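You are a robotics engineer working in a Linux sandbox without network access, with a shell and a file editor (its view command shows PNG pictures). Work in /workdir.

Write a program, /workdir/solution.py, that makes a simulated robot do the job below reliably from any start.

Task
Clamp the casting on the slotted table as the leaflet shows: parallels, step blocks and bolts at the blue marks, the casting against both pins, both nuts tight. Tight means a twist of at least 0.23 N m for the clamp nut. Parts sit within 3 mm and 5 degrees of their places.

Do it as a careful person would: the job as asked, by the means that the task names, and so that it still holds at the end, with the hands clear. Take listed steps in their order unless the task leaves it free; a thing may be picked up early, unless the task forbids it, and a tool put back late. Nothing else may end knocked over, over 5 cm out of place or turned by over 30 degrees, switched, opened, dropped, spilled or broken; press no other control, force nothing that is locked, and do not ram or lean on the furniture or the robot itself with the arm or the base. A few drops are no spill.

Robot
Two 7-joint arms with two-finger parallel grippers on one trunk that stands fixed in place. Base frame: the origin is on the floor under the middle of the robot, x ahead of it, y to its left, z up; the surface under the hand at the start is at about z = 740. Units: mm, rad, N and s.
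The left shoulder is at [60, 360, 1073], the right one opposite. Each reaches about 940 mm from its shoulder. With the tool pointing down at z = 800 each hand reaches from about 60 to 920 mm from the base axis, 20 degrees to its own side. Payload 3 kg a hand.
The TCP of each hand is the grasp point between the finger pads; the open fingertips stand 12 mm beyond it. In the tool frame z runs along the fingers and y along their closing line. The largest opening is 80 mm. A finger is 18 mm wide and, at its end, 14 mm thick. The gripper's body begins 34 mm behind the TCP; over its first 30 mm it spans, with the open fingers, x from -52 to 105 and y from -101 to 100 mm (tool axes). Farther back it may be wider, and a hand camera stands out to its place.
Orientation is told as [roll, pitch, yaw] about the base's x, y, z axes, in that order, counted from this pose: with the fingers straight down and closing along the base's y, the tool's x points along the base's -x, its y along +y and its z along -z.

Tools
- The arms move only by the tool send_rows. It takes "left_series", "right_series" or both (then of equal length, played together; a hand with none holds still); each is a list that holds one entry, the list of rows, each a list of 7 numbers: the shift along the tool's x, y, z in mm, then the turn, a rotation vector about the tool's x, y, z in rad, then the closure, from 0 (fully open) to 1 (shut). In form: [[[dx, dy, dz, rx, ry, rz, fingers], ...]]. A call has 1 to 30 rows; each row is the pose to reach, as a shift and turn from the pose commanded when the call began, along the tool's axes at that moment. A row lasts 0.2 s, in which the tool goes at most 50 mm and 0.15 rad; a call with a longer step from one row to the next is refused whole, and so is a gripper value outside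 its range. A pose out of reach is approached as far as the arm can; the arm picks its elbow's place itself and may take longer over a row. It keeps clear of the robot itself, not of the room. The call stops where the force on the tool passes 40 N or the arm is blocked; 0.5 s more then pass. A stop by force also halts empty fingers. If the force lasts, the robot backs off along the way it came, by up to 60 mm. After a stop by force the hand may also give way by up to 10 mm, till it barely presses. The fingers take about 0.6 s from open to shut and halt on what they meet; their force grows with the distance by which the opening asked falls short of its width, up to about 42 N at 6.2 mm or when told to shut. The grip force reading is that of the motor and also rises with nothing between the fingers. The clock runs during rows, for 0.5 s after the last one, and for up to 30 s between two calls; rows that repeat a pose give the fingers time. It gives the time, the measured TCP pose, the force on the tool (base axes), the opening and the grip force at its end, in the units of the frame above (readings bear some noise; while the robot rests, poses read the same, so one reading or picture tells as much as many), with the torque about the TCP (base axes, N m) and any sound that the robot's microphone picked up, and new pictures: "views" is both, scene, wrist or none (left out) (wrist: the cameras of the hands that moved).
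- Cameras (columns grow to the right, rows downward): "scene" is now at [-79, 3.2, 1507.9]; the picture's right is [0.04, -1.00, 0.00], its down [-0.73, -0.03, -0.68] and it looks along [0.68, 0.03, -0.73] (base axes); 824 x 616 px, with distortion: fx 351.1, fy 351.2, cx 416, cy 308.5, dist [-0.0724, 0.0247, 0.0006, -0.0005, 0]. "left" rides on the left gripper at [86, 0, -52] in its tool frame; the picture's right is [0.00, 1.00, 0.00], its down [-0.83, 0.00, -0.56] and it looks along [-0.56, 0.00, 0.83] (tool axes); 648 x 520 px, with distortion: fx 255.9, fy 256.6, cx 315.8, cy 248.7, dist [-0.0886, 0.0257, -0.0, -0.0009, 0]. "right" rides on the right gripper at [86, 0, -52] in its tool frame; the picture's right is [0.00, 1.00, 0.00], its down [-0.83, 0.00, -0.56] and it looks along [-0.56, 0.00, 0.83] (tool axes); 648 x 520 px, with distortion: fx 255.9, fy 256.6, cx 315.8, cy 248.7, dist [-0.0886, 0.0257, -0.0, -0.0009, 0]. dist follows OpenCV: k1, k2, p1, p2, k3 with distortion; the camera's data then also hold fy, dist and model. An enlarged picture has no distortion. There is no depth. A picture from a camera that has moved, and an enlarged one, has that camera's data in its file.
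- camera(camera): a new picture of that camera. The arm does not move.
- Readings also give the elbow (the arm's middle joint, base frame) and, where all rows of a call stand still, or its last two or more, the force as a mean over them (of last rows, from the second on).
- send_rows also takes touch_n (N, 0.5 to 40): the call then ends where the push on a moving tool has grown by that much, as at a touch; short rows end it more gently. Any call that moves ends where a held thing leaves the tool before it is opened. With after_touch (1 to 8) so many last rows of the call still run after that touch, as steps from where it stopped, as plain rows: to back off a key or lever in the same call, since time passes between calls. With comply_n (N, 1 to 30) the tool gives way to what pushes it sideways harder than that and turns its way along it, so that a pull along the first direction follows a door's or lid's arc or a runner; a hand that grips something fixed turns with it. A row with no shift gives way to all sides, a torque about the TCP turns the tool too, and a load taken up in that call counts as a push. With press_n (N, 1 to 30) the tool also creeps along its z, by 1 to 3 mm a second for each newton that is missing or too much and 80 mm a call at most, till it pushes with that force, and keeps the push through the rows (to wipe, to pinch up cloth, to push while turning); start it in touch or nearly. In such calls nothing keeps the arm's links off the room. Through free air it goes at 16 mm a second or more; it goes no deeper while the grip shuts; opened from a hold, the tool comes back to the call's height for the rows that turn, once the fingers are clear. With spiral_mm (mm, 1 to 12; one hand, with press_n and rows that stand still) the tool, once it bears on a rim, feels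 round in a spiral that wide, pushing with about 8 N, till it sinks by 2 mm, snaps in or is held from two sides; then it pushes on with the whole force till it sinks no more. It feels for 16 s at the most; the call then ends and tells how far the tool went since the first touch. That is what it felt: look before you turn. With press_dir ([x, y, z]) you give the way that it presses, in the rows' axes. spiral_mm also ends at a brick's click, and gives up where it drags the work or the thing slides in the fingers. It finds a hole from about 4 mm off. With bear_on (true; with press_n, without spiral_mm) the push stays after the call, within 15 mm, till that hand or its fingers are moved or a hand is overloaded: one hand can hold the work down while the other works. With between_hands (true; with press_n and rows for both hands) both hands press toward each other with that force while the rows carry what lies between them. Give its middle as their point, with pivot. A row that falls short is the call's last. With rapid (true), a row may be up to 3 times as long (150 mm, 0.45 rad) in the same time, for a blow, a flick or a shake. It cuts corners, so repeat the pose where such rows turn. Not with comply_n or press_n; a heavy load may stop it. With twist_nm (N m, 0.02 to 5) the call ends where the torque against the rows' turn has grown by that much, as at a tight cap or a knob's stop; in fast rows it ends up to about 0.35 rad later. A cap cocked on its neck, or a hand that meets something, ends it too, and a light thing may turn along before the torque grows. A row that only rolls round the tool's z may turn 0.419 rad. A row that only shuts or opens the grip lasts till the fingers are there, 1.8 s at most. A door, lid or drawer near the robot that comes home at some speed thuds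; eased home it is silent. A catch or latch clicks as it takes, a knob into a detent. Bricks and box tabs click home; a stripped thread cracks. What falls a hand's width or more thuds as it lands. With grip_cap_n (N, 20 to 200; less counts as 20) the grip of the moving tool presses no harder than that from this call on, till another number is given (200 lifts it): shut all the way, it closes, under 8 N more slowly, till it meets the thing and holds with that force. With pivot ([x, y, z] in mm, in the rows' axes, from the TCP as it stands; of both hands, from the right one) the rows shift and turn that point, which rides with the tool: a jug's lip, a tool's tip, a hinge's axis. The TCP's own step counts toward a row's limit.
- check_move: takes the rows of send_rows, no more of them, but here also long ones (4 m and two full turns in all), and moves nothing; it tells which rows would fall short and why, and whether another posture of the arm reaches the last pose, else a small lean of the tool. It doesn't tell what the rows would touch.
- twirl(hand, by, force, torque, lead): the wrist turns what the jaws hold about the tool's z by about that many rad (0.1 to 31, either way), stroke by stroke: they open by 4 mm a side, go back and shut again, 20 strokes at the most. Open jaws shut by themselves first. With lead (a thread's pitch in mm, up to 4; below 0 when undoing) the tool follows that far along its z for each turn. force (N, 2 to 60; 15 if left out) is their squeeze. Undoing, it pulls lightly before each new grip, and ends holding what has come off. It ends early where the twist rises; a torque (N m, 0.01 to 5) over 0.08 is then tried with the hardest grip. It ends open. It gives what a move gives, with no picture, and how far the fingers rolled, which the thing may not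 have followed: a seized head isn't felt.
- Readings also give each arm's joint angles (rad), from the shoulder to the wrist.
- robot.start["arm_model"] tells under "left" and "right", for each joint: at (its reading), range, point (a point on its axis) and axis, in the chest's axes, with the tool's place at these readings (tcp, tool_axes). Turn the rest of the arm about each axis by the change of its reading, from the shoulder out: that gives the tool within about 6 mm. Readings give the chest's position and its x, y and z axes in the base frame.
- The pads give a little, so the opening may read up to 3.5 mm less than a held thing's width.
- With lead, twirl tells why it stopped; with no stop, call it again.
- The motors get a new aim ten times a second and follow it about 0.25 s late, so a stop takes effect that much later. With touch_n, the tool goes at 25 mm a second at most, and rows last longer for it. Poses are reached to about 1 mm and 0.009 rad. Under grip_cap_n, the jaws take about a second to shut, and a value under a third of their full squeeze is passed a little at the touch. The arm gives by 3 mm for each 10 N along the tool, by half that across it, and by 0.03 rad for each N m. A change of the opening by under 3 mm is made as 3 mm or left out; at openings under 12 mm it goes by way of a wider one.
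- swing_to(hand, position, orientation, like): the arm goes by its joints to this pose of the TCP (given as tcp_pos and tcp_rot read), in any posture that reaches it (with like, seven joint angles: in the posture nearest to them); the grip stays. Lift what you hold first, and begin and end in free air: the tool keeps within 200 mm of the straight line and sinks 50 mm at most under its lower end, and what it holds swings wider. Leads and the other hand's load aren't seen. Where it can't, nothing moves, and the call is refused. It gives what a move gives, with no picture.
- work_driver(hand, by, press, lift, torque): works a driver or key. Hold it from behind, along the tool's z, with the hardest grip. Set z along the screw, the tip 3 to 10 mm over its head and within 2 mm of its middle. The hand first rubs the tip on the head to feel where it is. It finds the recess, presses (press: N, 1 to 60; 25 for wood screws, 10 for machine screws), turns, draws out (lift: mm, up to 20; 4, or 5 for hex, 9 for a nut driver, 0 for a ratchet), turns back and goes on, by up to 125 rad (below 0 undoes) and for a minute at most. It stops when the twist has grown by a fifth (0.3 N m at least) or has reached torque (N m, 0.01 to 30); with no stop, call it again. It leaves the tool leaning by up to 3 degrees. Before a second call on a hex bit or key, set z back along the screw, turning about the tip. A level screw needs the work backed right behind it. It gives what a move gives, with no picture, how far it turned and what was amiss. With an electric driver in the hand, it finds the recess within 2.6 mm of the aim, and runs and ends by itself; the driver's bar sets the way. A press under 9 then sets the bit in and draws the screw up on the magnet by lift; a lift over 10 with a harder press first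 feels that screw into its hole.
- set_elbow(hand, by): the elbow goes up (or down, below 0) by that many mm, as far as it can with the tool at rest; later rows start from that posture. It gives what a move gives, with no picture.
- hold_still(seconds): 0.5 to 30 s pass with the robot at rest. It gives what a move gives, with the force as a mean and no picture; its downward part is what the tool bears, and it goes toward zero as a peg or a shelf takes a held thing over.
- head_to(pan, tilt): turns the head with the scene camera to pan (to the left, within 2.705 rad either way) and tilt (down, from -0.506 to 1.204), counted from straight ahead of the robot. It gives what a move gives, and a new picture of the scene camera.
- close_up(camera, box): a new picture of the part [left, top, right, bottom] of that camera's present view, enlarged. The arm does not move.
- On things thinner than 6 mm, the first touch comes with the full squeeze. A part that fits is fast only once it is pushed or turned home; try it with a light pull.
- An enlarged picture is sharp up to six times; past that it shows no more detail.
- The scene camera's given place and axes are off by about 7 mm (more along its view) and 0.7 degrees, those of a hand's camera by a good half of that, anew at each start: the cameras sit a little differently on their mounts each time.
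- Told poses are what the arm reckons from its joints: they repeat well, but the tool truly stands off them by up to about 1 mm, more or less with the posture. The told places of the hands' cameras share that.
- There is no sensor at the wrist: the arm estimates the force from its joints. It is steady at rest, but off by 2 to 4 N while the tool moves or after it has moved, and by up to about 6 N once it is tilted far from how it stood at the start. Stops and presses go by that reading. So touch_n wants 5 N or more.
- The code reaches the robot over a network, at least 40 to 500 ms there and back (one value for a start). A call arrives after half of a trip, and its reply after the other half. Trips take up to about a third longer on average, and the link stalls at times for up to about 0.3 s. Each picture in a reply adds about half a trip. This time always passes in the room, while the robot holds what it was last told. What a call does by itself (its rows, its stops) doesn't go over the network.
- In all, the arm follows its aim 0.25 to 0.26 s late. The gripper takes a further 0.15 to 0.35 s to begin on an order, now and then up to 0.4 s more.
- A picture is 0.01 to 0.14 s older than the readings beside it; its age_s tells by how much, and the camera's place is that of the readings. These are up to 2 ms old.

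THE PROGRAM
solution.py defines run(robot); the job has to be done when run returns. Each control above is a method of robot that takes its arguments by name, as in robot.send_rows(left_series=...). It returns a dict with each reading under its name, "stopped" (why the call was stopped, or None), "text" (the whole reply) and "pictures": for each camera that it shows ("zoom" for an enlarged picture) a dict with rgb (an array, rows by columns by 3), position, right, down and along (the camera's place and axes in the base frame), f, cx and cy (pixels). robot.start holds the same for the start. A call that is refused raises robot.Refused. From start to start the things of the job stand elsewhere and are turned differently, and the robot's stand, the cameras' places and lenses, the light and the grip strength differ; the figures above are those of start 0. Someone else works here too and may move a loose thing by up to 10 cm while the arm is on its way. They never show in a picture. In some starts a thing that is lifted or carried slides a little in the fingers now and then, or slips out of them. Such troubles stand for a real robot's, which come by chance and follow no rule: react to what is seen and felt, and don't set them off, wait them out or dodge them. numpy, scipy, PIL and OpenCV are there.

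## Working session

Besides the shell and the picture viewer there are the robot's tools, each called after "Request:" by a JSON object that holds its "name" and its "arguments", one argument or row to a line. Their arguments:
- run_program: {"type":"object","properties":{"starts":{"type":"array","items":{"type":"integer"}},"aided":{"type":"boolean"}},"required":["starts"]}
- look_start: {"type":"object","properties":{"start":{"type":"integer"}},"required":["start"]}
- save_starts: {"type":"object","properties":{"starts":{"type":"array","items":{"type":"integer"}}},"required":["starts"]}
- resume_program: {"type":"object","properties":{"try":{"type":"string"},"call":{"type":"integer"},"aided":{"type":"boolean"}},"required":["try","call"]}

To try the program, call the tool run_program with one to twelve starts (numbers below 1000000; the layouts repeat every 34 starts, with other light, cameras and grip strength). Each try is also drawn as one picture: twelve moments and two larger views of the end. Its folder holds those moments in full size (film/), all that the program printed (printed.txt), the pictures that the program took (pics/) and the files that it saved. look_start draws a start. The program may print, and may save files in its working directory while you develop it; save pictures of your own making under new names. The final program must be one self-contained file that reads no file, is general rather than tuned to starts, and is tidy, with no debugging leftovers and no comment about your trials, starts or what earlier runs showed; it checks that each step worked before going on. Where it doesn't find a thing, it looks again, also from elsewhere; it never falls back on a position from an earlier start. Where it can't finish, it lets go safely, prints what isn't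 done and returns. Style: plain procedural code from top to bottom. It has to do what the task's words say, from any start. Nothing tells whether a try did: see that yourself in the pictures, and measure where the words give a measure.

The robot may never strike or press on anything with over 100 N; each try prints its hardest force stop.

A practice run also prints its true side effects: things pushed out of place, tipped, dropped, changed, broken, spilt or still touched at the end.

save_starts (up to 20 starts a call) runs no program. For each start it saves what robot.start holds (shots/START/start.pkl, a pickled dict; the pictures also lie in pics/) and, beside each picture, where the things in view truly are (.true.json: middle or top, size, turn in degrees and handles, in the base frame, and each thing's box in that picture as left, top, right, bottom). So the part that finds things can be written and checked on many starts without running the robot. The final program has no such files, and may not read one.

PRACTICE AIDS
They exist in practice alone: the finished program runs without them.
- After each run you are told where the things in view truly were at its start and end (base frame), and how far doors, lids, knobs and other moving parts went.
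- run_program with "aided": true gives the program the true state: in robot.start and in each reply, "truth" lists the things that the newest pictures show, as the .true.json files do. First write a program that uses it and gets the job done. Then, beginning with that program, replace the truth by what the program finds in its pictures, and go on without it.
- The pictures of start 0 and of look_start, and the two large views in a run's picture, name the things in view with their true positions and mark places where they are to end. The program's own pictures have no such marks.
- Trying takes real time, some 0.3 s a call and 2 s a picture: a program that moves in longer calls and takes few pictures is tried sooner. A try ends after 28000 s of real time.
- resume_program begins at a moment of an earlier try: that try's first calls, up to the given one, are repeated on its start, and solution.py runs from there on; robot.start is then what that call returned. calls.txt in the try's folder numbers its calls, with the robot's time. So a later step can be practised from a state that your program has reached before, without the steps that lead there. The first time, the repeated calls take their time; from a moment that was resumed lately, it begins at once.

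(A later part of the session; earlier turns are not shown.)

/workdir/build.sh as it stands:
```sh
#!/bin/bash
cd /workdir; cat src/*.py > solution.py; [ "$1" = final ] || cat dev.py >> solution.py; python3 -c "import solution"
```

```bash
cd /workdir && cat src/30_motion.py; cat dev.py
```

```text
# ---------------------------------------------------------------- room for the hands

def skin(shape, spacing):
    """A shape's corners, and points spread evenly over its surface."""
    points = []
    for piece in shape.pieces:
        for a, b, c in piece[ConvexHull(piece).simplices]:
            count = int(3 * max(norm(a - b), norm(b - c), norm(c - a)) / spacing) + 1
            u, v = np.array(np.triu_indices(count + 1))[:, :, None] / count
            points.append(a * u + b * (v - u) + c * (1 - v))
    points = np.vstack(points) / spacing
    points = points[np.argsort(norm(points - np.rint(points), axis=1))]
    return np.vstack([shape.corners, spacing * points[np.unique(np.rint(points), axis=0, return_index=True)[1]]])


FINGER_SKIN = skin(FINGER, 4.0)
PALM_SKIN = skin(PALM, 9.0)
PALM_SKIN = np.vstack([PALM_SKIN[PALM_SKIN[:, 2] > -104], PALM_SKIN[PALM_SKIN[:, 2] <= -104][::8]])
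MAP_CORNER, MAP_SIZE = np.array([150.0, -900.0]), np.array([1100, 1800])


def finger_poses(opening):
    return [turn("z", yaw) @ shift(y=opening / 2) for yaw in (0, 180)]


def finger_points(opening):
    return np.vstack([apply(pose, FINGER_SKIN) for pose in finger_poses(opening)])


def hand_points(opening):
    return np.vstack([finger_points(opening), PALM_SKIN])


def height_map(things):
    """The height of the bench and these things over each square millimetre."""
    heights = np.full(MAP_SIZE, BENCH_Z, np.float32)
    for shape, pose in things:
        for piece, faces in zip(shape.pieces, shape.planes):
            corners, faces = apply(pose, piece), faces @ inv(pose)
            low = np.clip(corners[:, :2].min(0) - MAP_CORNER, 0, MAP_SIZE).astype(int)
            high = np.clip(corners[:, :2].max(0) - MAP_CORNER + 2, 0, MAP_SIZE).astype(int)
            window = np.s_[low[0]:high[0], low[1]:high[1]]
            cells = np.moveaxis(np.mgrid[window], 0, -1) + MAP_CORNER
            rising = faces[:, 2] >= 0
            cuts = -(cells @ faces[:, :2].T + faces[:, 3]) / (faces[:, 2] + np.where(rising, 1e-6, -1e-6))
            top, bottom = cuts[..., rising].min(-1), cuts[..., ~rising].max(-1)
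            heights[window] = np.maximum(heights[window], np.where(top > bottom, top, 0))
    return heights


def cells_of(points):
    """Where points lie on a map of the bench, as an index."""
    cells = np.clip((points[..., :2] - (MAP_CORNER - 0.5)).astype(int), 0, MAP_SIZE - 1)
    return cells[..., 0], cells[..., 1]


def headroom(heights, points):
    """How far the lowest of the points stays above the height map."""
    return (points[..., 2] - heights[cells_of(points)]).min(-1)


def on_table(points, margin=0.0):
    """Whether points lie over the table's top."""
    offsets = (np.asarray(points)[..., :2] - job.table[:2, 3]) @ job.table[:2, :2]
    return np.all(abs(offsets) < np.array([70, 115]) + margin, -1)


def parts_about(*but):
    """The parts whose places are known, as (shape, pose) pairs."""
    return [(SHAPES[part.kind], part.pose) for part in job.parts
            if not any(part is other for other in (job.held, *but))]


def table_and_parts(*but):
    return [(TABLE, job.table)] + parts_about(*but)


def hand_in_view(view):
    if view.tool is None:
        return []
    return [(FINGER, view.tool @ pose) for pose in finger_poses(view.opening)] + view.load


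def in_the_way(view, others=(), margin=1.0):
    """What may hide an edge in a view, as (shape, pose, margin) triples."""
    return ([(shape, pose, margin) for shape, pose in hand_in_view(view)]
            + [(TRAY_BOARD, pose, -2.5) for pose in job.trays.values()]
            + [(shape, pose, -0.4) for shape, pose in others])


def among(others):
    """For fitting a shape that stands among these things: what may hide it in each view."""
    return lambda view: in_the_way(view, others)


def posture(hand, tools):
    """For tool poses: how far the wrist is from the shoulder, and how far the hand is twisted on it."""
    x, y, z, position = np.moveaxis(tools[..., :3, :], -1, 0)
    back = job.shoulders[hand] - (position - 207 * z)
    across, aside, along = (np.sum(back * axis, -1) for axis in (x, y, z))
    return np.hypot(np.hypot(across, aside) - 88, along), np.degrees(np.arctan2(aside, across))


def strain(hand, tools):
    """How awkward tool poses are for an arm; 100 or more is beyond it."""
    stretch, twist = posture(hand, tools)
    near_stop = abs(wrap(twist + 45 * HANDS[hand]))
    return (6 * ramp(stretch, 660, 712) + 100 * (stretch > 712) + abs(twist) / 90
            + 5 * ramp(near_stop, 115, 150) + 100 * (near_stop > 150))


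# ---------------------------------------------------------------- moving

def command(name, **arguments):
    """Call the robot and keep its readings."""
    try:
        reply = getattr(job.robot, name)(**arguments)
    except job.robot.Refused as refusal:
        raise Trouble(f"{name} was refused: {refusal}") from None
    if "left_tcp_pos" in reply:
        job.readings = reply
    return reply


def tool_of(hand):
    attitude = Rotation.from_euler("xyz", job.readings[hand + "_tcp_rot"]).as_matrix()
    return pose_of(job.readings[hand + "_tcp_pos"], attitude) @ POINTING_DOWN


def opening_of(hand):
    return job.readings[hand + "_gripper_width"]


def rows_for(hand, poses):
    moves = inv(tool_of(hand)) @ np.array(poses)
    rows = np.c_[moves[:, :3, 3], Rotation.from_matrix(moves[:, :3, :3]).as_rotvec(),
                 np.full(len(moves), job.closure[hand])]
    return {hand + "_series": [rows.round(5).tolist()]}


def follow(hand, poses, **options):
    """Go through the poses, a row for each; tells whether something stopped the hand."""
    for first in range(0, len(poses), 30):
        reply = command("send_rows", **rows_for(hand, poses[first:first + 30]), **options)
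        if job.held and (opening_of(hand) < 3 or "left the tool" in str(reply["stopped"])):
            lost, job.held = job.held, None
            forget(lost)
            raise Trouble(f"the {lost.kind} slipped out")
        if reply["stopped"]:
            return True
    return False


def route(hand, start, end, step=35.0, turn_step=7.0):
    """Poses on a straight line, the tool turning the way that its last joint allows."""
    ends = []
    for pose in (start, end):
        lean = aligning(-UP, pose[:3, 2])
        yaw = bearing(-(inv(lean) @ pose)[:3, 0])
        middle = bearing(pose[:3, 3] - job.shoulders[hand]) - 45 * HANDS[hand]
        ends.append(np.r_[pose[:3, 3], np.degrees(cv2.Rodrigues(lean[:3, :3])[0][:, 0]), middle + wrap(yaw - middle)])
    change = ends[1] - ends[0]
    count = int(max(norm(change[:3]) / step, (norm(change[3:6]) + abs(change[6])) / turn_step)) + 1
    return [shift(*way[:3]) @ turn(unit(way[3:6]), norm(way[3:6])) @ turn("z", way[6]) @ POINTING_DOWN
            for way in np.linspace(*ends, count + 1)[1:]]


def move(hand, target, step=20.0, **options):
    """Go straight to a pose; tells whether something stopped the hand."""
    return follow(hand, route(hand, tool_of(hand), target, step), **options)


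def feel(hand, target, step, touch):
    """Go gently to a pose unless something is in the way; tells whether something is.

    The force reading jumps when the arm changes direction, so a touch counts only if it repeats.
    """
    stops = []
    while move(hand, target, step, touch_n=touch):
        stops.append(tool_of(hand)[:3, 3])
        if len(stops) > 3 or len(stops) > 1 and norm(stops[-1] - stops[-2]) < 1:
            return True
    return False


def roll(hand, angle, step, **options):
    """Turn the hand clockwise about the vertical between its pads; tells whether something stopped it."""
    tool = tool_of(hand)
    axis, step = (tool[:3, 2], step) if angle_between(tool[:3, 2], -UP) < 2.5 else (-UP, 8)
    angles = np.linspace(0, angle, int(abs(angle) / step) + 2)[1:]
    return follow(hand, [turned_about(tool, apply(tool, 7 * UP), turn(axis, part)) for part in angles], **options)


def rise(hand, height):
    """Lift the empty hand gently. If a finger has caught on something, go back and open wider."""
    start = tool_of(hand)
    for _ in range(3):
        if not feel(hand, shift(z=height) @ start, 5.0, 10):
            return
        feel(hand, shift(z=-2) @ start, 1.0, 10)
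        set_fingers(hand, opening_of(hand) + 10)
    raise Trouble(f"the {hand} hand is caught")


def set_fingers(hand, opening):
    job.closure[hand] = float(np.clip(1 - opening / 80, 0, 1))
    command("send_rows", **rows_for(hand, [tool_of(hand)]))


def way_over(hand, start, end, points, heights):
    """Poses that lead from start to end over everything in between."""
    probes = np.array([start] + route(hand, start, end, 8.0, 3.0))
    room = headroom(heights, points @ probes[:, :3, :3].transpose(0, 2, 1) + probes[:, None, :3, 3])
    cruise = np.max(probes[:, 2, 3] - room + 14, initial=0.0, where=room < 14)
    above = [shift(z=max(0.0, cruise - pose[2, 3])) @ pose for pose in (start, end)]
    step = 25.0 if job.held else 35.0
    return (route(hand, start, above[0], 15.0) + [above[0]] + route(hand, *above, step)
            + [above[1]] + route(hand, above[1], end, 15.0))


def travel(hand, target):
    """Take a hand, and what it holds, to a pose."""
    points = hand_points(opening_of(hand))
    if job.held:
        points = np.vstack([points, apply(job.hold, SHAPES[job.held.kind].points)])
    heights = grown(height_map(furniture() + parts_about()), 6)
    for _ in range(2):
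        if follow(hand, way_over(hand, tool_of(hand), target, points, heights)):
            raise Trouble(f"the {hand} hand was stopped on its way")
        miss = inv(target) @ tool_of(hand)
        if norm(miss[:3, 3]) < 4 and np.trace(miss) > 3.997:
            return
    raise Trouble(f"the {hand} hand did not get there")


def park(hand):
    """Take a hand up and out to its own side, and bring its elbow back upright."""
    rest = shift(530, 520 * HANDS[hand], 1090) @ POINTING_DOWN
    if norm(tool_of(hand) - rest) > 10:
        travel(hand, rest)
        heading = np.radians(bearing(rest[:3, 3] - job.shoulders[hand]))
        command("swing_to", hand=hand, position=rest[:3, 3].tolist(), orientation=[0, 0, 0],
                like=[-heading, -0.1, 0, 2.1, 0, 1.1, -heading])


def take_over(hand):
    """Make this the working hand; the other makes way."""
    if job.working != hand:
        park(job.working)
    job.working = hand


def within_reach(hand, stations):
    """Ask the robot whether the hand can go through these poses."""
    take_over(hand)
    poses = []
    for start, end in zip([tool_of(hand)] + stations, stations):
        poses += route(hand, start, end, 300.0, 50.0)
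    return "fall short" not in command("check_move", **rows_for(hand, poses[:30]))["text"]


# ---------------------------------------------------------------- looking

def picture_of(hand, point, radius):
    """An enlarged view of what lies within so many mm of a point."""
    lens = job.robot.start["pictures"][hand]
    seen = apply(inv(tool_of(hand) @ job.mounts[hand] @ job.mount_error.get(hand, np.eye(4))), point)
    matrix = np.array([[lens["f"], 0, lens["cx"]], [0, lens["fy"], lens["cy"]], [0, 0, 1]])
    middle = cv2.projectPoints(seen[None], np.zeros(3), np.zeros(3), matrix, np.array(lens["dist"], float))[0].ravel()
    size = np.array(lens["rgb"].shape[1::-1])
    half = size * np.clip(radius * lens["f"] / seen[2] / size[1], 0.085, 0.5)
    middle = np.clip(middle, half, size - half)
    picture = command("close_up", camera=hand, box=[int(edge) for edge in np.r_[middle - half, middle + half]])
    view = make_view(picture["pictures"]["zoom"], hand)
    view.tool, view.opening = tool_of(hand), opening_of(hand)
    return view


def looking_pose(hand, point, distance, azimuth, elevation, aside):
    """The tool pose that shows a point from a direction, so many degrees clear of the picture's middle."""
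    mount = job.mounts[hand]
    sight = turn("y", aside)[:3, :3] @ mount[:3, 2]
    attitude = turn("z", azimuth) @ turn("y", elevation - 90 + angle_between(sight, UP)) @ POINTING_DOWN
    return shift(*point - apply(attitude, mount[:3, 3] + distance * sight)) @ attitude


def look_at(hand, point, distance, radius, directions):
    """Views of a point from as near to each (azimuth, elevation) as the arm gets."""
    heights, points = grown(height_map(furniture() + parts_about()), 10), hand_points(opening_of(hand))
    ahead = bearing(point - job.shoulders[hand])
    aside = np.clip(np.degrees(np.arctan2(radius, distance)) - 14, 0, 14)
    views = []
    for azimuth, elevation in directions:
        offers = [(abs(swing) / 12 + abs(dip) / 6 + back / 25,
                   looking_pose(hand, point, distance + back, ahead + azimuth + swing, elevation + dip, aside))
                  for swing in range(-75, 76, 15) for dip in (10, 0, -10, -20, -30) for back in (0, 50, 120, 220)]
        offers = sorted(((cost + strain(hand, pose), pose) for cost, pose in offers), key=lambda offer: offer[0])
        clear = [pose for cost, pose in offers if cost < 100 and headroom(heights, apply(pose, points)) > 20]
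        pose = next((pose for pose in clear[:5] + clear[5::8] if within_reach(hand, [pose])), None)
        if pose is None:
            raise Trouble(f"the {hand} hand finds no place to look from")
        travel(hand, pose)
        views.append(picture_of(hand, point, radius))
    return views


# ================= DEV HOOKS =================
import pickle, time, os, json, sys, traceback
np.set_printoptions(precision=1, suppress=True, linewidth=170)
NAMES={'aluminium casting':'casting','clamp nut':'nut','clamp washer':'washer','slotted table':'table','steel parallel':'parallel','step block':'block','stop pin':'pin','strap clamp':'strap','tee bolt':'bolt'}
class D: calls=0; truth=[]; n=0; log=None; t0=time.time(); views=[]
def dlog(*a):
    if D.log is None: D.log=open('dev.txt','w')
    _print(f'[{D.calls} {time.time()-D.t0:.0f}s]',*a,file=D.log,flush=True)
_print=print
def print(*a): _print(*a); dlog('#',*a)
_command=command
def command(name,**kw):
    D.calls+=1
    if D.calls>2200: raise SystemExit('dev call limit')
    r=_command(name,**kw)
    if r.get('truth'): D.truth=r['truth']
    if r.get('stopped') and 'as much as was asked' not in r['stopped']: dlog('STOP',name,r['stopped'][:200])
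    for k in r:
        if 'out of reach' in k or 'sound' in k or 'heard' in k or 'fall short' in k: dlog('NOTE',k,str(r[k])[:150])
    return r
def terr(kind,pose):
    c=apply(pose,SHAPES[kind].centre if kind!='table' else TABLE.centre); o=[t for t in D.truth if NAMES.get(t['name'])==kind]
    if not o: return ''
    m=min(o,key=lambda t:norm(c-t['centre']))
    return f"err {c-m['centre']} tilt {angle_between(pose[:3,2],UP):.1f}/{m['tilt']} dyaw {wrap(bearing(pose[:3,0])-m['yaw'],90):.1f}"
def overlay(v,things,tag):
    im=v.rgb[...,::-1].copy()
    for s,p in things:
        for u in visible_edges(s,p,v,in_the_way(v) if not any(p is q for _,q in v.load) else [])[1]: cv2.circle(im,(int(round(u[0])),int(round(u[1]))),1,(0,0,255) if s is not TABLE else (0,255,255),-1)
    cv2.imwrite(f'v{v.n:03d}_{tag}.jpg',im[::-1,::-1])
_make_view=make_view
def make_view(p,h):
    v=_make_view(p,h); v.rgb=p['rgb']; D.n+=1; v.n=D.n; v.pic=p; v.truth=D.truth; D.views=D.views[-5:]+[v]; return v
def dump(tag,views,**kw):
    pickle.dump(dict(state=state(),views=[dict(pic=dict(v.pic,rgb=cv2.imencode('.png',v.rgb)[1]),hand=v.hand,tool=v.tool,opening=getattr(v,'opening',80),truth=v.truth) for v in views],**kw),open(f'd{views[-1].n:03d}_{tag}.pkl','wb'))
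def state():
    s={k:v for k,v in vars(job).items() if k not in('robot','readings','parts','held','grip','bench')}
    s['bench']=cv2.imencode('.png',job.bench)[1]
    s['parts']=[dict(vars(p),step=p.step.name if p.step else None,held=p is job.held) for p in job.parts]
    return s
def restore(s):
    s=dict(s); parts=s.pop('parts'); vars(job).update(s); job.parts=[]; job.held=None
    for p in parts:
        p=dict(p); h=p.pop('held'); job.parts.append(Record(**dict(p,step=next((t for t in STEPS if t.name==p['step']),None))))
        if h: job.held=job.parts[-1]
_fit=fit_shape
def fit_shape(shape,pose,views,*a,**k):
    r=_fit(shape,pose,views,*a,**k); who=sys._getframe(1).f_code.co_name
    if who=='sits_in_place': D.share=max(r[1],D.share)
    if who=='measure_table': D.share=0
    if who in('pick_up','over_bolt','measure_table'):
        kind=next((k for k in SHAPES if SHAPES[k] is shape),'table'); v=views[-1]
        dlog(' ',who,f'v{v.n}',kind,f'{r[1]:.2f}',terr(kind,r[0]))
        v.drawn=getattr(v,'drawn',[])+[(shape,r[0])]; overlay(v,v.drawn+v.load,'fit')
    return r
def safe(f,*a,**k):
    try: f(*a,**k)
    except Exception: dlog('HOOK',traceback.format_exc())
def wrapf(name,before=None,after=None):
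    f=globals()[name]
    def g(*a,**k):
        t=time.time()
        if before: safe(before,*a,**k)
        r=f(*a,**k)
        if after: safe(after,r,time.time()-t,*a,**k)
        return r
    globals()[name]=g
def a_stock(r,t,views,focus=None):
    ps=[p for p in job.parts if not p.step and in_picture(views[0],project(views[0],centre_of(p)))]
    dlog(f'stock v{views[0].n} {t:.1f}s',' '.join(f'{p.kind}{p.grade:.2f}' for p in ps),('| '+focus.kind+' '+terr(focus.kind,focus.pose)) if focus else '')
    for v in views: overlay(v,furniture()+parts_about(),'stock')
wrapf('take_stock',lambda views,focus=None: dump('stock',views,focus=next((i for i,p in enumerate(job.parts) if p is focus),None)),a_stock)
def a_plan(r,t,part,goals,**k):
    dlog(f'plan {part.kind} {t:.1f}s',r and f"{r.hand} cost {r.cost:.1f} w {r.width:.0f} open {r.opening:.0f} at {r.tool[:3,3]} lean {angle_between((part.pose@r.tool)[:3,2],-UP):.0f}/{angle_between((r.goal@r.tool)[:3,2],-UP):.0f}")
wrapf('plan_move',None,a_plan)
def b_hold(v): D.hold=job.hold; dump('hold',[v])
def a_hold(r,t,v):
    d=job.hold@inv(D.hold); c=SHAPES[job.held.kind].centre
    dlog(f'  hold v{v.n} {t:.1f}s {r:.2f} moved',apply(job.hold,c)-apply(D.hold,c),np.degrees(cv2.Rodrigues(d[:3,:3])[0][:,0]),terr(job.held.kind,v.tool@job.hold)); overlay(v,v.load,'fit')
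wrapf('measure_hold',b_hold,a_hold)
wrapf('find_leaflet',lambda v: dump('leaflet',[v]),lambda r,t,v: (dlog('leaflet',(job.leaflet[:3,3]-job.table[:3,3],bearing(job.leaflet[:3,0]),bearing(job.table[:3,0]))),overlay(v,furniture(),'leaflet')))
wrapf('lower',None,lambda r,t,*a: dlog(f'  lower {r:.1f}'))
def b_step(step): dlog('==== STEP',step.name); D.step=step
def b_sits(part,step,views,slack=0): dump('sits',views,part=next(i for i,p in enumerate(job.parts) if p is part),step=step.name)
def a_sits(r,t,part,step,views,slack=0):
    g=job.table@step.pose; tt=[u for u in D.truth if u['name']=='slotted table']; o=[u for u in D.truth if NAMES.get(u['name'])==part.kind]; tr=''
    if tt and o:
        T=shift(*np.array(tt[0]['centre'])+[0,0,16])@turn('z',bearing(job.table[:3,0])+wrap(tt[0]['yaw']-bearing(job.table[:3,0]),90)); m=min(o,key=lambda u:norm(centre_of(part)-u['centre']))
        tr=f"true {apply(inv(T),m['centre'])-apply(step.pose,SHAPES[part.kind].centre)} {wrap(m['yaw']-tt[0]['yaw'],90):.0f} tilt {m['tilt']}"
    dlog(f'  sits v{views[0].n} {step.name} {r} {D.share:.2f}',apply(inv(job.table),centre_of(part))-apply(step.pose,SHAPES[part.kind].centre),f'{misplacement(part.kind,part.pose,g)[1]:.1f}',tr)
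    for v in views: overlay(v,[(SHAPES[part.kind],part.pose)],f'sits')
wrapf('sits_in_place',b_sits,a_sits)
wrapf('inspect_table',lambda *a: dlog('== inspect'))
wrapf('survey',lambda p,*a: dlog('== survey',p,*a))
wrapf('find_on_table',lambda kind,views: dump('table_'+kind,views,kind=kind),lambda r,t,kind,views: (dlog(f'  on table {kind} {t:.0f}s',r and (f'{r[1]:.2f}',terr(kind,r[0]))),r and [overlay(v,[(SHAPES[kind],r[0])],'table') for v in views]))
def a_roll(r,t,hand,angle,step,**k):
    if angle>0: D.rolled=angle_between(tool_of(hand)[:3,0],D.before[:3,0]); D.tq=job.readings[hand+'_wrist_torque'][2]; D.op=opening_of(hand),job.readings[hand+'_grip_force']
wrapf('roll',lambda hand,*a,**k: setattr(D,'before',tool_of(hand)),a_roll)
def a_stroke(r,t,hand,nut,start,angle,**k):
    D.strokes=getattr(D,'strokes',0)+1
    if D.truth and (r or k or D.strokes%13 in(10,11,12,0)): command('camera',camera=hand); more=near(start[:3,3])
    else: more=[]
    if more or k or r: dlog(f'  stroke {D.strokes} {angle:.0f} {k} {r} rolled {D.rolled:.0f} {D.op} off',tool_of(hand)[:3,3]-start[:3,3],*more)
    if os.path.exists('/workdir/probe') and D.strokes in(7,9,10):
        rise(hand,45); gap_under(nut); set_fingers(hand,38); travel(hand,shift(z=28)@start); feel(hand,start,2.5,8)
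wrapf('stroke',None,a_stroke)
wrapf('tighten',lambda nut: setattr(D,'strokes',0))
wrapf('gap_under',None,lambda r,t,nut: dlog(f'  GAP v{D.n} {r:.2f}',*near(nut.pose[:3,3])))
wrapf('do_step',b_step)
def near(grip):
    return [f"{NAMES[u['name']]}{apply(inv(job.table),u['centre'])}{wrap(u['yaw']-bearing(job.table[:3,0])+90,360 if 'nut' in u['name'] else 90):.0f}" for u in D.truth if norm((u['centre']-grip)[:2])<15 and 'washer' not in u['name']]
def fault(when):
    """faults.txt: start step-name when  -> the fingers open for a moment"""
    if not os.path.exists('/workdir/faults.txt') or not job.held: return
    for line in open('/workdir/faults.txt').read().splitlines():
        st,name,w=line.split(',')
        if os.getcwd().endswith('start'+st) and name==D.step.name and w==when and line not in D.done:
            D.done.append(line); dlog('!!!! FAULT',line); set_fingers(job.working,opening_of(job.working)+12); set_fingers(job.working,0)
D.done=[]
_toh=turn_of_head
def turn_of_head(pose,view):
    r=_toh(pose,view); dlog(f'  head {r:.1f}',terr('bolt',pose@turn('z',r))[-10:])
    for w,a in (('yaw',25),('jam',9)):
        line=f"{os.getcwd().split('start')[-1]},{D.step.name},{w}"
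        if os.path.exists('/workdir/faults.txt') and line in open('/workdir/faults.txt').read().splitlines() and line not in D.done:
            D.done.append(line); dlog('!!!! FAULT',line); return r+a
    return r
_enter=enter_slot
def enter_slot(hand,goal,step):
    for w,off,rot in (('slot',(-82,0,0),turn(job.table[:3,1],25)),('mat',(-130,0,-8),turn(job.table[:3,0],-25)),('top',(-50,30,26),turn(job.table[:3,1],25))):
        line=f"{os.getcwd().split('start')[-1]},{step.name},{w}"
        if os.path.exists('/workdir/faults.txt') and line in open('/workdir/faults.txt').read().splitlines() and line not in D.done:
            D.done.append(line); dlog('!!!! FAULT',line); p=shift(*job.table[:3,:3]@off)@goal; travel(hand,shift(z=30)@p@inv(job.hold)); carry(hand,turned_about(p,p[:3,3],rot))
            h=job.held; job.held=None; set_fingers(hand,40); move(hand,shift(z=70)@tool_of(hand)); job.held=h; set_fingers(hand,0)
    _enter(hand,goal,step)
    line=f"{os.getcwd().split('start')[-1]},{step.name},short"
    if os.path.exists('/workdir/faults.txt') and line in open('/workdir/faults.txt').read().splitlines() and line not in D.done:
        D.done.append(line); dlog('!!!! FAULT',line); carry(hand,shift(*-7*job.table[:3,0])@held_pose(hand),2.0,14.0)
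wrapf('line_up',lambda *a: fault('line'))
wrapf('hover_over',lambda *a: fault('lift'))
wrapf('measure_hold',lambda *a: fault('hover'))
_follow=follow
def follow(hand,poses,**k):
    if job.held and len(poses)>12 and not k and os.path.exists('/workdir/faults.txt') and sys._getframe(1).f_code.co_name=='travel':
        if _follow(hand,poses[:len(poses)//2]): return True
        fault('carry'); poses=poses[len(poses)//2:]
    return _follow(hand,poses,**k)
_tighten=tighten
def tighten(nut):
    _tighten(nut)
    if not (os.path.exists('/workdir/back') and os.getcwd().split('start')[-1] in open('/workdir/back').read().split()): return
    hand, seat = job.working, np.r_[nut.pose[:2, 3], (job.table @ nut.step.pose)[2, 3]]
    start = shift(*seat + 18 * UP) @ turn("z", bearing(seat - job.shoulders[hand]) - 45 * HANDS[hand] + 45) @ POINTING_DOWN
    set_fingers(hand,38); travel(hand,shift(z=28)@start); feel(hand,start,2.5,8)
    def note(tag):
        command('camera',camera=hand); t=[u for u in D.truth if norm((u['centre']-seat)[:2])<15]
        dlog('BACK',tag,f"{bearing((inv(start)@tool_of(hand))[:3,0]):.1f}",job.readings[hand+'_wrist_torque'][2],[(NAMES[u['name']],u['yaw']) for u in t])
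    move(hand,start@turn('z',4)); move(hand,start); note('open'); set_fingers(hand,0); note('shut')
    for a in (-2,-4,-6,-8,-10,-14,-20,-14,-10,-6,-2,2,6,12,20,40):
        move(hand,start@turn('z',a)); note(a)
    set_fingers(hand,38); note('open'); rise(hand,45)
_work=work
def work():
    _work()
    if os.path.exists('/workdir/gaps'):
        for y in (30,-30):
            v=look_at(job.working,apply(job.table,[26,y,35]),150,22,[(bearing(job.table[:3,0])-bearing(job.table[:3,3]-job.shoulders[job.working]),90)])[0]; cv2.imwrite(f'gap{y}.png',v.rgb[::-1,::-1,::-1])
            dlog('GAP',pixels_per_mm(v,apply(job.table,[26,y,35])),apply(inv(job.table),v.camera[:3,3]),[(NAMES[u['name']],apply(inv(job.table),u['centre']),u['tilt']) for u in D.truth if NAMES.get(u['name']) in('pin','casting')])
_run=run
def run(robot):
    try: _run(robot)
    except BaseException: dlog(traceback.format_exc()); raise
    finally: dlog('END',job.readings['time'],'cpu',time.process_time(),'MB',__import__('resource').getrusage(0).ru_maxrss//1024)
```

```bash
cd /workdir && ./build.sh && wc -l solution.py && ls runs | tail -20 && df -h /workdir | tail -1
```

```text
2173 solution.py
025_start48
025_start49
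025_start50
025_start73
026_start107
026_start51
026_start52
026_start53
026_start69
026_start70
027_start107
027_start71
027_start72
027_start73
027_start74
027_start75
028_start20
028_start21
028_start22
028_start23
/dev/vda        252G  6.6G   75G   9% /
```

Request:
{"name": "run_program", "arguments": {
  "starts": [54,88,56,90,55,57],
  "aided": true
}}

```text
start 54: the program ran to its end; ended at 2178 s after 1067 calls; force stops 0; side effects: none; picture: runs/029_start54/film.png
truly, at the start (base frame, mm): slotted table middle [777.0, -14.0, 756.0], turned -115.0 degrees; aluminium casting middle [850.0, 433.0, 764.0], turned 71.0 degrees; stop pin middle [545.0, 386.0, 763.0], turned 105.0 degrees; tee bolt middle [663.0, 297.0, 796.0], turned -83.0 degrees; steel parallel middle [914.0, -403.0, 749.0], turned 163.0 degrees; step block middle [850.0, 205.0, 773.0], turned -65.0 degrees; strap clamp middle [765.0, 330.0, 766.0], turned -83.0 degrees; clamp washer middle [757.0, 229.0, 762.0], turned -83.0 degrees; stop pin middle [670.0, -373.0, 775.0], turned 175.0 degrees; tee bolt middle [607.0, -326.0, 796.0], turned -99.0 degrees; steel parallel middle [784.0, -336.0, 761.0], turned 42.0 degrees; step block middle [811.0, -264.0, 773.0], turned 110.0 degrees; strap clamp middle [708.0, -362.0, 766.0], turned -99.0 degrees; clamp washer middle [704.0, -260.0, 762.0], turned -99.0 degrees; clamp nut middle [617.0, 246.0, 754.0], turned -128.0 degrees; clamp nut middle [615.0, -224.0, 760.0], turned 34.0 degrees
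truly, at the end (base frame, mm): slotted table middle [777.0, -14.0, 756.0], turned -115.0 degrees; aluminium casting middle [777.0, -15.0, 806.0], turned 65.0 degrees; stop pin middle [820.0, -1.0, 783.0], turned 85.0 degrees; tee bolt middle [801.0, 41.0, 798.0], turned -121.0 degrees; steel parallel middle [763.0, -6.0, 781.0], turned -115.0 degrees; step block middle [809.0, 81.0, 793.0], turned -116.0 degrees; strap clamp middle [805.0, 46.0, 820.0], turned 64.0 degrees; clamp washer middle [802.0, 41.0, 829.0], turned -33.0 degrees; stop pin middle [794.0, -55.0, 783.0], turned -159.0 degrees; tee bolt middle [751.0, -68.0, 798.0], turned -120.0 degrees; step block middle [724.0, -99.0, 793.0], turned -116.0 degrees; strap clamp middle [747.0, -77.0, 820.0], turned -116.0 degrees; clamp washer middle [752.0, -68.0, 829.0], turned -92.0 degrees; clamp nut middle [801.0, 41.0, 840.0], turned 135.0 degrees; clamp nut middle [751.0, -68.0, 840.0], turned -178.0 degrees; clamp parts board middle [710.0, -317.0, 752.0], turned -99.0 degrees
Mishap: the back parallel does not sit in its place.
Mishap: the washer is not where it was.
Mishap: the front parallel does not sit in its place.
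Mishap: the left bolt does not sit in its place.
The casting is clamped.

start 88: the program ran to its end; ended at 1668 s after 858 calls; force stops 0; side effects: none; picture: runs/029_start88/film.png
truly, at the start (base frame, mm): slotted table middle [777.0, -14.0, 756.0], turned -115.0 degrees; aluminium casting middle [850.0, 433.0, 764.0], turned 71.0 degrees; stop pin middle [545.0, 386.0, 763.0], turned 105.0 degrees; tee bolt middle [663.0, 297.0, 796.0], turned -83.0 degrees; steel parallel middle [914.0, -403.0, 749.0], turned 163.0 degrees; step block middle [850.0, 205.0, 773.0], turned -65.0 degrees; strap clamp middle [765.0, 330.0, 766.0], turned -83.0 degrees; clamp washer middle [757.0, 229.0, 762.0], turned -83.0 degrees; stop pin middle [670.0, -373.0, 775.0], turned 175.0 degrees; tee bolt middle [607.0, -326.0, 796.0], turned -99.0 degrees; steel parallel middle [784.0, -336.0, 761.0], turned 42.0 degrees; step block middle [811.0, -264.0, 773.0], turned 110.0 degrees; strap clamp middle [708.0, -362.0, 766.0], turned -99.0 degrees; clamp washer middle [704.0, -260.0, 762.0], turned -99.0 degrees; clamp nut middle [617.0, 246.0, 754.0], turned -128.0 degrees; clamp nut middle [615.0, -224.0, 760.0], turned 34.0 degrees
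truly, at the end (base frame, mm): slotted table middle [777.0, -14.0, 756.0], turned -115.0 degrees; aluminium casting middle [777.0, -14.0, 806.0], turned 64.0 degrees; stop pin middle [820.0, -1.0, 783.0], turned 87.0 degrees; tee bolt middle [803.0, 40.0, 798.0], turned -121.0 degrees; step block middle [808.0, 81.0, 793.0], turned -115.0 degrees; strap clamp middle [806.0, 47.0, 820.0], turned 65.0 degrees; clamp washer middle [803.0, 40.0, 829.0], turned -109.0 degrees; stop pin middle [794.0, -55.0, 783.0], turned -174.0 degrees; tee bolt middle [752.0, -69.0, 798.0], turned -120.0 degrees; steel parallel middle [764.0, -8.0, 781.0], turned 65.0 degrees; step block middle [724.0, -99.0, 793.0], turned -116.0 degrees; strap clamp middle [748.0, -77.0, 820.0], turned -115.0 degrees; clamp washer middle [752.0, -69.0, 829.0], turned -63.0 degrees; clamp nut middle [803.0, 40.0, 840.0], turned 146.0 degrees; clamp nut middle [752.0, -69.0, 840.0], turned 173.0 degrees; clamp parts board middle [710.0, -317.0, 752.0], turned -99.0 degrees
The casting is clamped.

start 56: the program ran to its end; ended at 1448 s after 824 calls; force stops 1, the hardest at 40 N; side effects: none; picture: runs/029_start56/film.png
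truly, at the start (base frame, mm): slotted table middle [643.0, -70.0, 756.0], turned -88.0 degrees; aluminium casting middle [666.0, 297.0, 768.0], turned 130.0 degrees; stop pin middle [498.0, 357.0, 763.0], turned 166.0 degrees; tee bolt middle [479.0, 234.0, 796.0], turned -86.0 degrees; steel parallel middle [783.0, -447.0, 745.0], turned -68.0 degrees; step block middle [679.0, 183.0, 773.0], turned 52.0 degrees; strap clamp middle [583.0, 260.0, 766.0], turned -86.0 degrees; clamp washer middle [569.0, 159.0, 762.0], turned -86.0 degrees; stop pin middle [391.0, -422.0, 763.0], turned -132.0 degrees; tee bolt middle [520.0, -432.0, 796.0], turned -81.0 degrees; steel parallel middle [686.0, -426.0, 761.0], turned -81.0 degrees; step block middle [701.0, -252.0, 761.0], turned 100.0 degrees; strap clamp middle [627.0, -436.0, 766.0], turned -81.0 degrees; clamp washer middle [592.0, -340.0, 762.0], turned -81.0 degrees; clamp nut middle [521.0, 133.0, 760.0], turned 166.0 degrees; clamp nut middle [509.0, -212.0, 748.0], turned -106.0 degrees
truly, at the end (base frame, mm): slotted table middle [643.0, -70.0, 756.0], turned -88.0 degrees; aluminium casting middle [643.0, -70.0, 806.0], turned 92.0 degrees; stop pin middle [677.0, -99.0, 783.0], turned 160.0 degrees; tee bolt middle [641.0, -10.0, 798.0], turned -94.0 degrees; steel parallel middle [628.0, -70.0, 781.0], turned 92.0 degrees; step block middle [634.0, -169.0, 793.0], turned -88.0 degrees; strap clamp middle [641.0, -2.0, 820.0], turned 92.0 degrees; clamp washer middle [640.0, -11.0, 829.0], turned -95.0 degrees; stop pin middle [675.0, -39.0, 783.0], turned -133.0 degrees; tee bolt middle [645.0, -130.0, 798.0], turned -93.0 degrees; step block middle [628.0, 28.0, 793.0], turned -88.0 degrees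; strap clamp middle [645.0, -138.0, 820.0], turned -88.0 degrees; clamp washer middle [645.0, -130.0, 829.0], turned -64.0 degrees; clamp nut middle [641.0, -10.0, 840.0], turned -78.0 degrees; clamp nut middle [645.0, -130.0, 840.0], turned 42.0 degrees; clamp parts board middle [615.0, -392.0, 752.0], turned -81.0 degrees
Mishap: the nut is not where it was.
The casting is clamped.

start 90: the program ran to its end; ended at 1488 s after 790 calls; force stops 0; side effects: none; picture: runs/029_start90/film.png
truly, at the start (base frame, mm): slotted table middle [643.0, -70.0, 756.0], turned -88.0 degrees; aluminium casting middle [666.0, 297.0, 768.0], turned 130.0 degrees; stop pin middle [498.0, 357.0, 763.0], turned 166.0 degrees; tee bolt middle [479.0, 234.0, 796.0], turned -86.0 degrees; steel parallel middle [783.0, -447.0, 745.0], turned -68.0 degrees; step block middle [679.0, 183.0, 773.0], turned 52.0 degrees; strap clamp middle [583.0, 260.0, 766.0], turned -86.0 degrees; clamp washer middle [569.0, 159.0, 762.0], turned -86.0 degrees; stop pin middle [391.0, -422.0, 763.0], turned -132.0 degrees; tee bolt middle [520.0, -432.0, 796.0], turned -81.0 degrees; steel parallel middle [686.0, -426.0, 761.0], turned -81.0 degrees; step block middle [701.0, -252.0, 761.0], turned 100.0 degrees; strap clamp middle [627.0, -436.0, 766.0], turned -81.0 degrees; clamp washer middle [592.0, -340.0, 762.0], turned -81.0 degrees; clamp nut middle [521.0, 133.0, 760.0], turned 166.0 degrees; clamp nut middle [509.0, -212.0, 748.0], turned -106.0 degrees
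truly, at the end (base frame, mm): slotted table middle [643.0, -70.0, 756.0], turned -88.0 degrees; aluminium casting middle [643.0, -69.0, 806.0], turned 92.0 degrees; stop pin middle [677.0, -99.0, 783.0], turned 149.0 degrees; tee bolt middle [642.0, -10.0, 798.0], turned -94.0 degrees; steel parallel middle [630.0, -70.0, 781.0], turned 92.0 degrees; step block middle [628.0, 29.0, 793.0], turned -88.0 degrees; strap clamp middle [642.0, -1.0, 820.0], turned 92.0 degrees; clamp washer middle [642.0, -10.0, 829.0], turned -105.0 degrees; stop pin middle [675.0, -39.0, 783.0], turned -111.0 degrees; tee bolt middle [645.0, -130.0, 798.0], turned -93.0 degrees; step block middle [635.0, -170.0, 793.0], turned -88.0 degrees; strap clamp middle [645.0, -139.0, 820.0], turned -87.0 degrees; clamp washer middle [645.0, -129.0, 829.0], turned -34.0 degrees; clamp nut middle [642.0, -10.0, 840.0], turned -49.0 degrees; clamp nut middle [645.0, -130.0, 840.0], turned 38.0 degrees; clamp parts board middle [615.0, -392.0, 752.0], turned -81.0 degrees
The casting is clamped.

start 55: the program ran to its end; ended at 2875 s after 1330 calls; force stops 1, the hardest at 40 N; side effects: none; picture: runs/029_start55/film.png
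truly, at the start (base frame, mm): slotted table middle [711.0, 140.0, 756.0], turned -84.0 degrees; aluminium casting middle [804.0, 529.0, 763.0], turned -16.0 degrees; stop pin middle [679.0, 496.0, 775.0], turned 72.0 degrees; tee bolt middle [604.0, 442.0, 796.0], turned -97.0 degrees; steel parallel middle [794.0, -195.0, 761.0], turned 91.0 degrees; step block middle [771.0, 306.0, 773.0], turned -64.0 degrees; strap clamp middle [711.0, 449.0, 766.0], turned -97.0 degrees; clamp washer middle [680.0, 352.0, 762.0], turned -97.0 degrees; stop pin middle [494.0, -206.0, 763.0], turned -1.0 degrees; tee bolt middle [577.0, -182.0, 796.0], turned -81.0 degrees; steel parallel middle [743.0, -176.0, 761.0], turned -81.0 degrees; step block middle [740.0, -63.0, 773.0], turned 44.0 degrees; strap clamp middle [684.0, -185.0, 766.0], turned -81.0 degrees; clamp washer middle [649.0, -90.0, 762.0], turned -81.0 degrees; clamp nut middle [555.0, 356.0, 760.0], turned -156.0 degrees; clamp nut middle [588.0, -65.0, 760.0], turned 180.0 degrees
truly, at the end (base frame, mm): slotted table middle [712.0, 141.0, 756.0], turned -84.0 degrees; aluminium casting middle [712.0, 141.0, 806.0], turned -84.0 degrees; stop pin middle [742.0, 174.0, 783.0], turned 80.0 degrees; tee bolt middle [717.0, 81.0, 797.0], turned 10.0 degrees; steel parallel middle [726.0, 143.0, 781.0], turned 96.0 degrees; step block middle [709.0, 39.0, 793.0], turned -85.0 degrees; strap clamp middle [711.0, 449.0, 766.0], turned -97.0 degrees; clamp washer middle [680.0, 352.0, 762.0], turned -97.0 degrees; stop pin middle [748.0, 114.0, 783.0], turned 40.0 degrees; tee bolt middle [706.0, 200.0, 797.0], turned -84.0 degrees; steel parallel middle [698.0, 140.0, 781.0], turned -85.0 degrees; step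 block middle [736.0, -7.0, 771.0], turned -10.0 degrees; strap clamp middle [684.0, -185.0, 766.0], turned -81.0 degrees; clamp washer middle [649.0, -90.0, 762.0], turned -81.0 degrees; clamp nut middle [555.0, 356.0, 760.0], turned -156.0 degrees; clamp nut middle [588.0, -65.0, 760.0], turned 180.0 degrees
Mishap: the bolt slipped out.
Mishap: the fingers met something at the bolt.
Mishap: the bolt met something.
Mishap: the right bolt does not sit in its place.
Mishap: the right step block does not sit in its place.
Mishap: no block was found.
Mishap: no block was found.
Mishap: no way to get hold of the block.
Mishap: no block was found.
Mishap: no block was found.
Giving up: too many mishaps.
Not done: the left step block is not in its place; the left strap is not in its place; the right strap is not in its place; the right washer is not in its place; the left washer is not in its place; the right nut is not in its place; the left nut is not in its place.

start 57: the program ran to its end; ended at 1487 s after 773 calls; force stops 0; side effects: none; picture: runs/029_start57/film.png
truly, at the start (base frame, mm): slotted table middle [692.0, 26.0, 756.0], turned -110.0 degrees; aluminium casting middle [816.0, 426.0, 768.0], turned 11.0 degrees; stop pin middle [524.0, 361.0, 763.0], turned -13.0 degrees; tee bolt middle [605.0, 335.0, 796.0], turned -79.0 degrees; steel parallel middle [813.0, -399.0, 745.0], turned -110.0 degrees; step block middle [809.0, 345.0, 773.0], turned -16.0 degrees; strap clamp middle [705.0, 374.0, 766.0], turned -79.0 degrees; clamp washer middle [704.0, 272.0, 762.0], turned -79.0 degrees; stop pin middle [556.0, -406.0, 763.0], turned -151.0 degrees; tee bolt middle [553.0, -308.0, 796.0], turned -97.0 degrees; steel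 parallel middle [738.0, -358.0, 761.0], turned 80.0 degrees; step block middle [740.0, -178.0, 769.0], turned -41.0 degrees; strap clamp middle [655.0, -341.0, 766.0], turned -97.0 degrees; clamp washer middle [647.0, -239.0, 762.0], turned -97.0 degrees; clamp nut middle [514.0, 272.0, 748.0], turned -117.0 degrees; clamp nut middle [597.0, -232.0, 760.0], turned -164.0 degrees
truly, at the end (base frame, mm): slotted table middle [691.0, 26.0, 756.0], turned -110.0 degrees; aluminium casting middle [692.0, 25.0, 806.0], turned -110.0 degrees; stop pin middle [733.0, 42.0, 783.0], turned -27.0 degrees; tee bolt middle [713.0, 82.0, 798.0], turned -116.0 degrees; steel parallel middle [677.0, 30.0, 781.0], turned 70.0 degrees; step block middle [715.0, 123.0, 793.0], turned -110.0 degrees; strap clamp middle [715.0, 89.0, 820.0], turned 69.0 degrees; clamp washer middle [713.0, 82.0, 829.0], turned -86.0 degrees; stop pin middle [712.0, -14.0, 783.0], turned -99.0 degrees; tee bolt middle [671.0, -31.0, 798.0], turned -115.0 degrees; step block middle [646.0, -64.0, 793.0], turned -111.0 degrees; strap clamp middle [667.0, -39.0, 820.0], turned -110.0 degrees; clamp washer middle [670.0, -31.0, 829.0], turned -44.0 degrees; clamp nut middle [713.0, 82.0, 840.0], turned 3.0 degrees; clamp nut middle [671.0, -30.0, 840.0], turned -17.0 degrees; clamp parts board middle [655.0, -295.0, 752.0], turned -97.0 degrees
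Mishap: the left bolt does not sit in its place.
The casting is clamped.
```

```bash
cd /workdir && grep -n "STEP\|^.*# \|STOP\|NOTE" runs/029_start55/dev.txt | cut -c1-220
```

```text
6:[42 86s] ==== STEP back parallel
16:[68 120s] ==== STEP front parallel
26:[96 153s] ==== STEP right pin
36:[127 196s] ==== STEP left pin
46:[156 234s] ==== STEP casting
56:[188 285s] ==== STEP left bolt
73:[254 401s] STOP send_rows stopped in row 9 (left hand): the held thing left the tool; the commanded pose is now the measured one
74:[254 401s] # Mishap: the bolt slipped out.
85:[267 467s] ==== STEP left bolt
94:[280 496s] STOP send_rows stopped in row 3 (left hand): the force on the tool passed its limit at 40 N (the readings are from after the stop); the commanded pose is now the measured one
95:[283 499s] # Mishap: the fingers met something at the bolt.
104:[296 541s] ==== STEP left bolt
117:[347 643s] # Mishap: the bolt met something.
127:[366 697s] ==== STEP left bolt
138:[402 755s] ==== STEP right bolt
146:[432 795s] ==== STEP right bolt
157:[471 859s] # Mishap: the right bolt does not sit in its place.
168:[484 913s] ==== STEP right bolt
177:[510 949s] ==== STEP right step block
187:[538 989s] # Mishap: the right step block does not sit in its place.
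199:[551 1020s] ==== STEP right step block
203:[565 1042s] ==== STEP left step block
268:[745 1366s] # Mishap: no block was found.
282:[758 1395s] ==== STEP left step block
344:[932 1691s] # Mishap: no block was found.
359:[945 1731s] ==== STEP left step block
377:[953 1753s] # Mishap: no way to get hold of the block.
392:[966 1802s] ==== STEP left step block
455:[1134 2141s] # Mishap: no block was found.
470:[1147 2187s] ==== STEP left step block
536:[1327 2544s] # Mishap: no block was found.
537:[1327 2544s] # Giving up: too many mishaps.
538:[1330 2548s] # Not done: the left step block is not in its place; the left strap is not in its place; the right strap is not in its place; the right washer is not in its place; the left washer is not in its place; th
```

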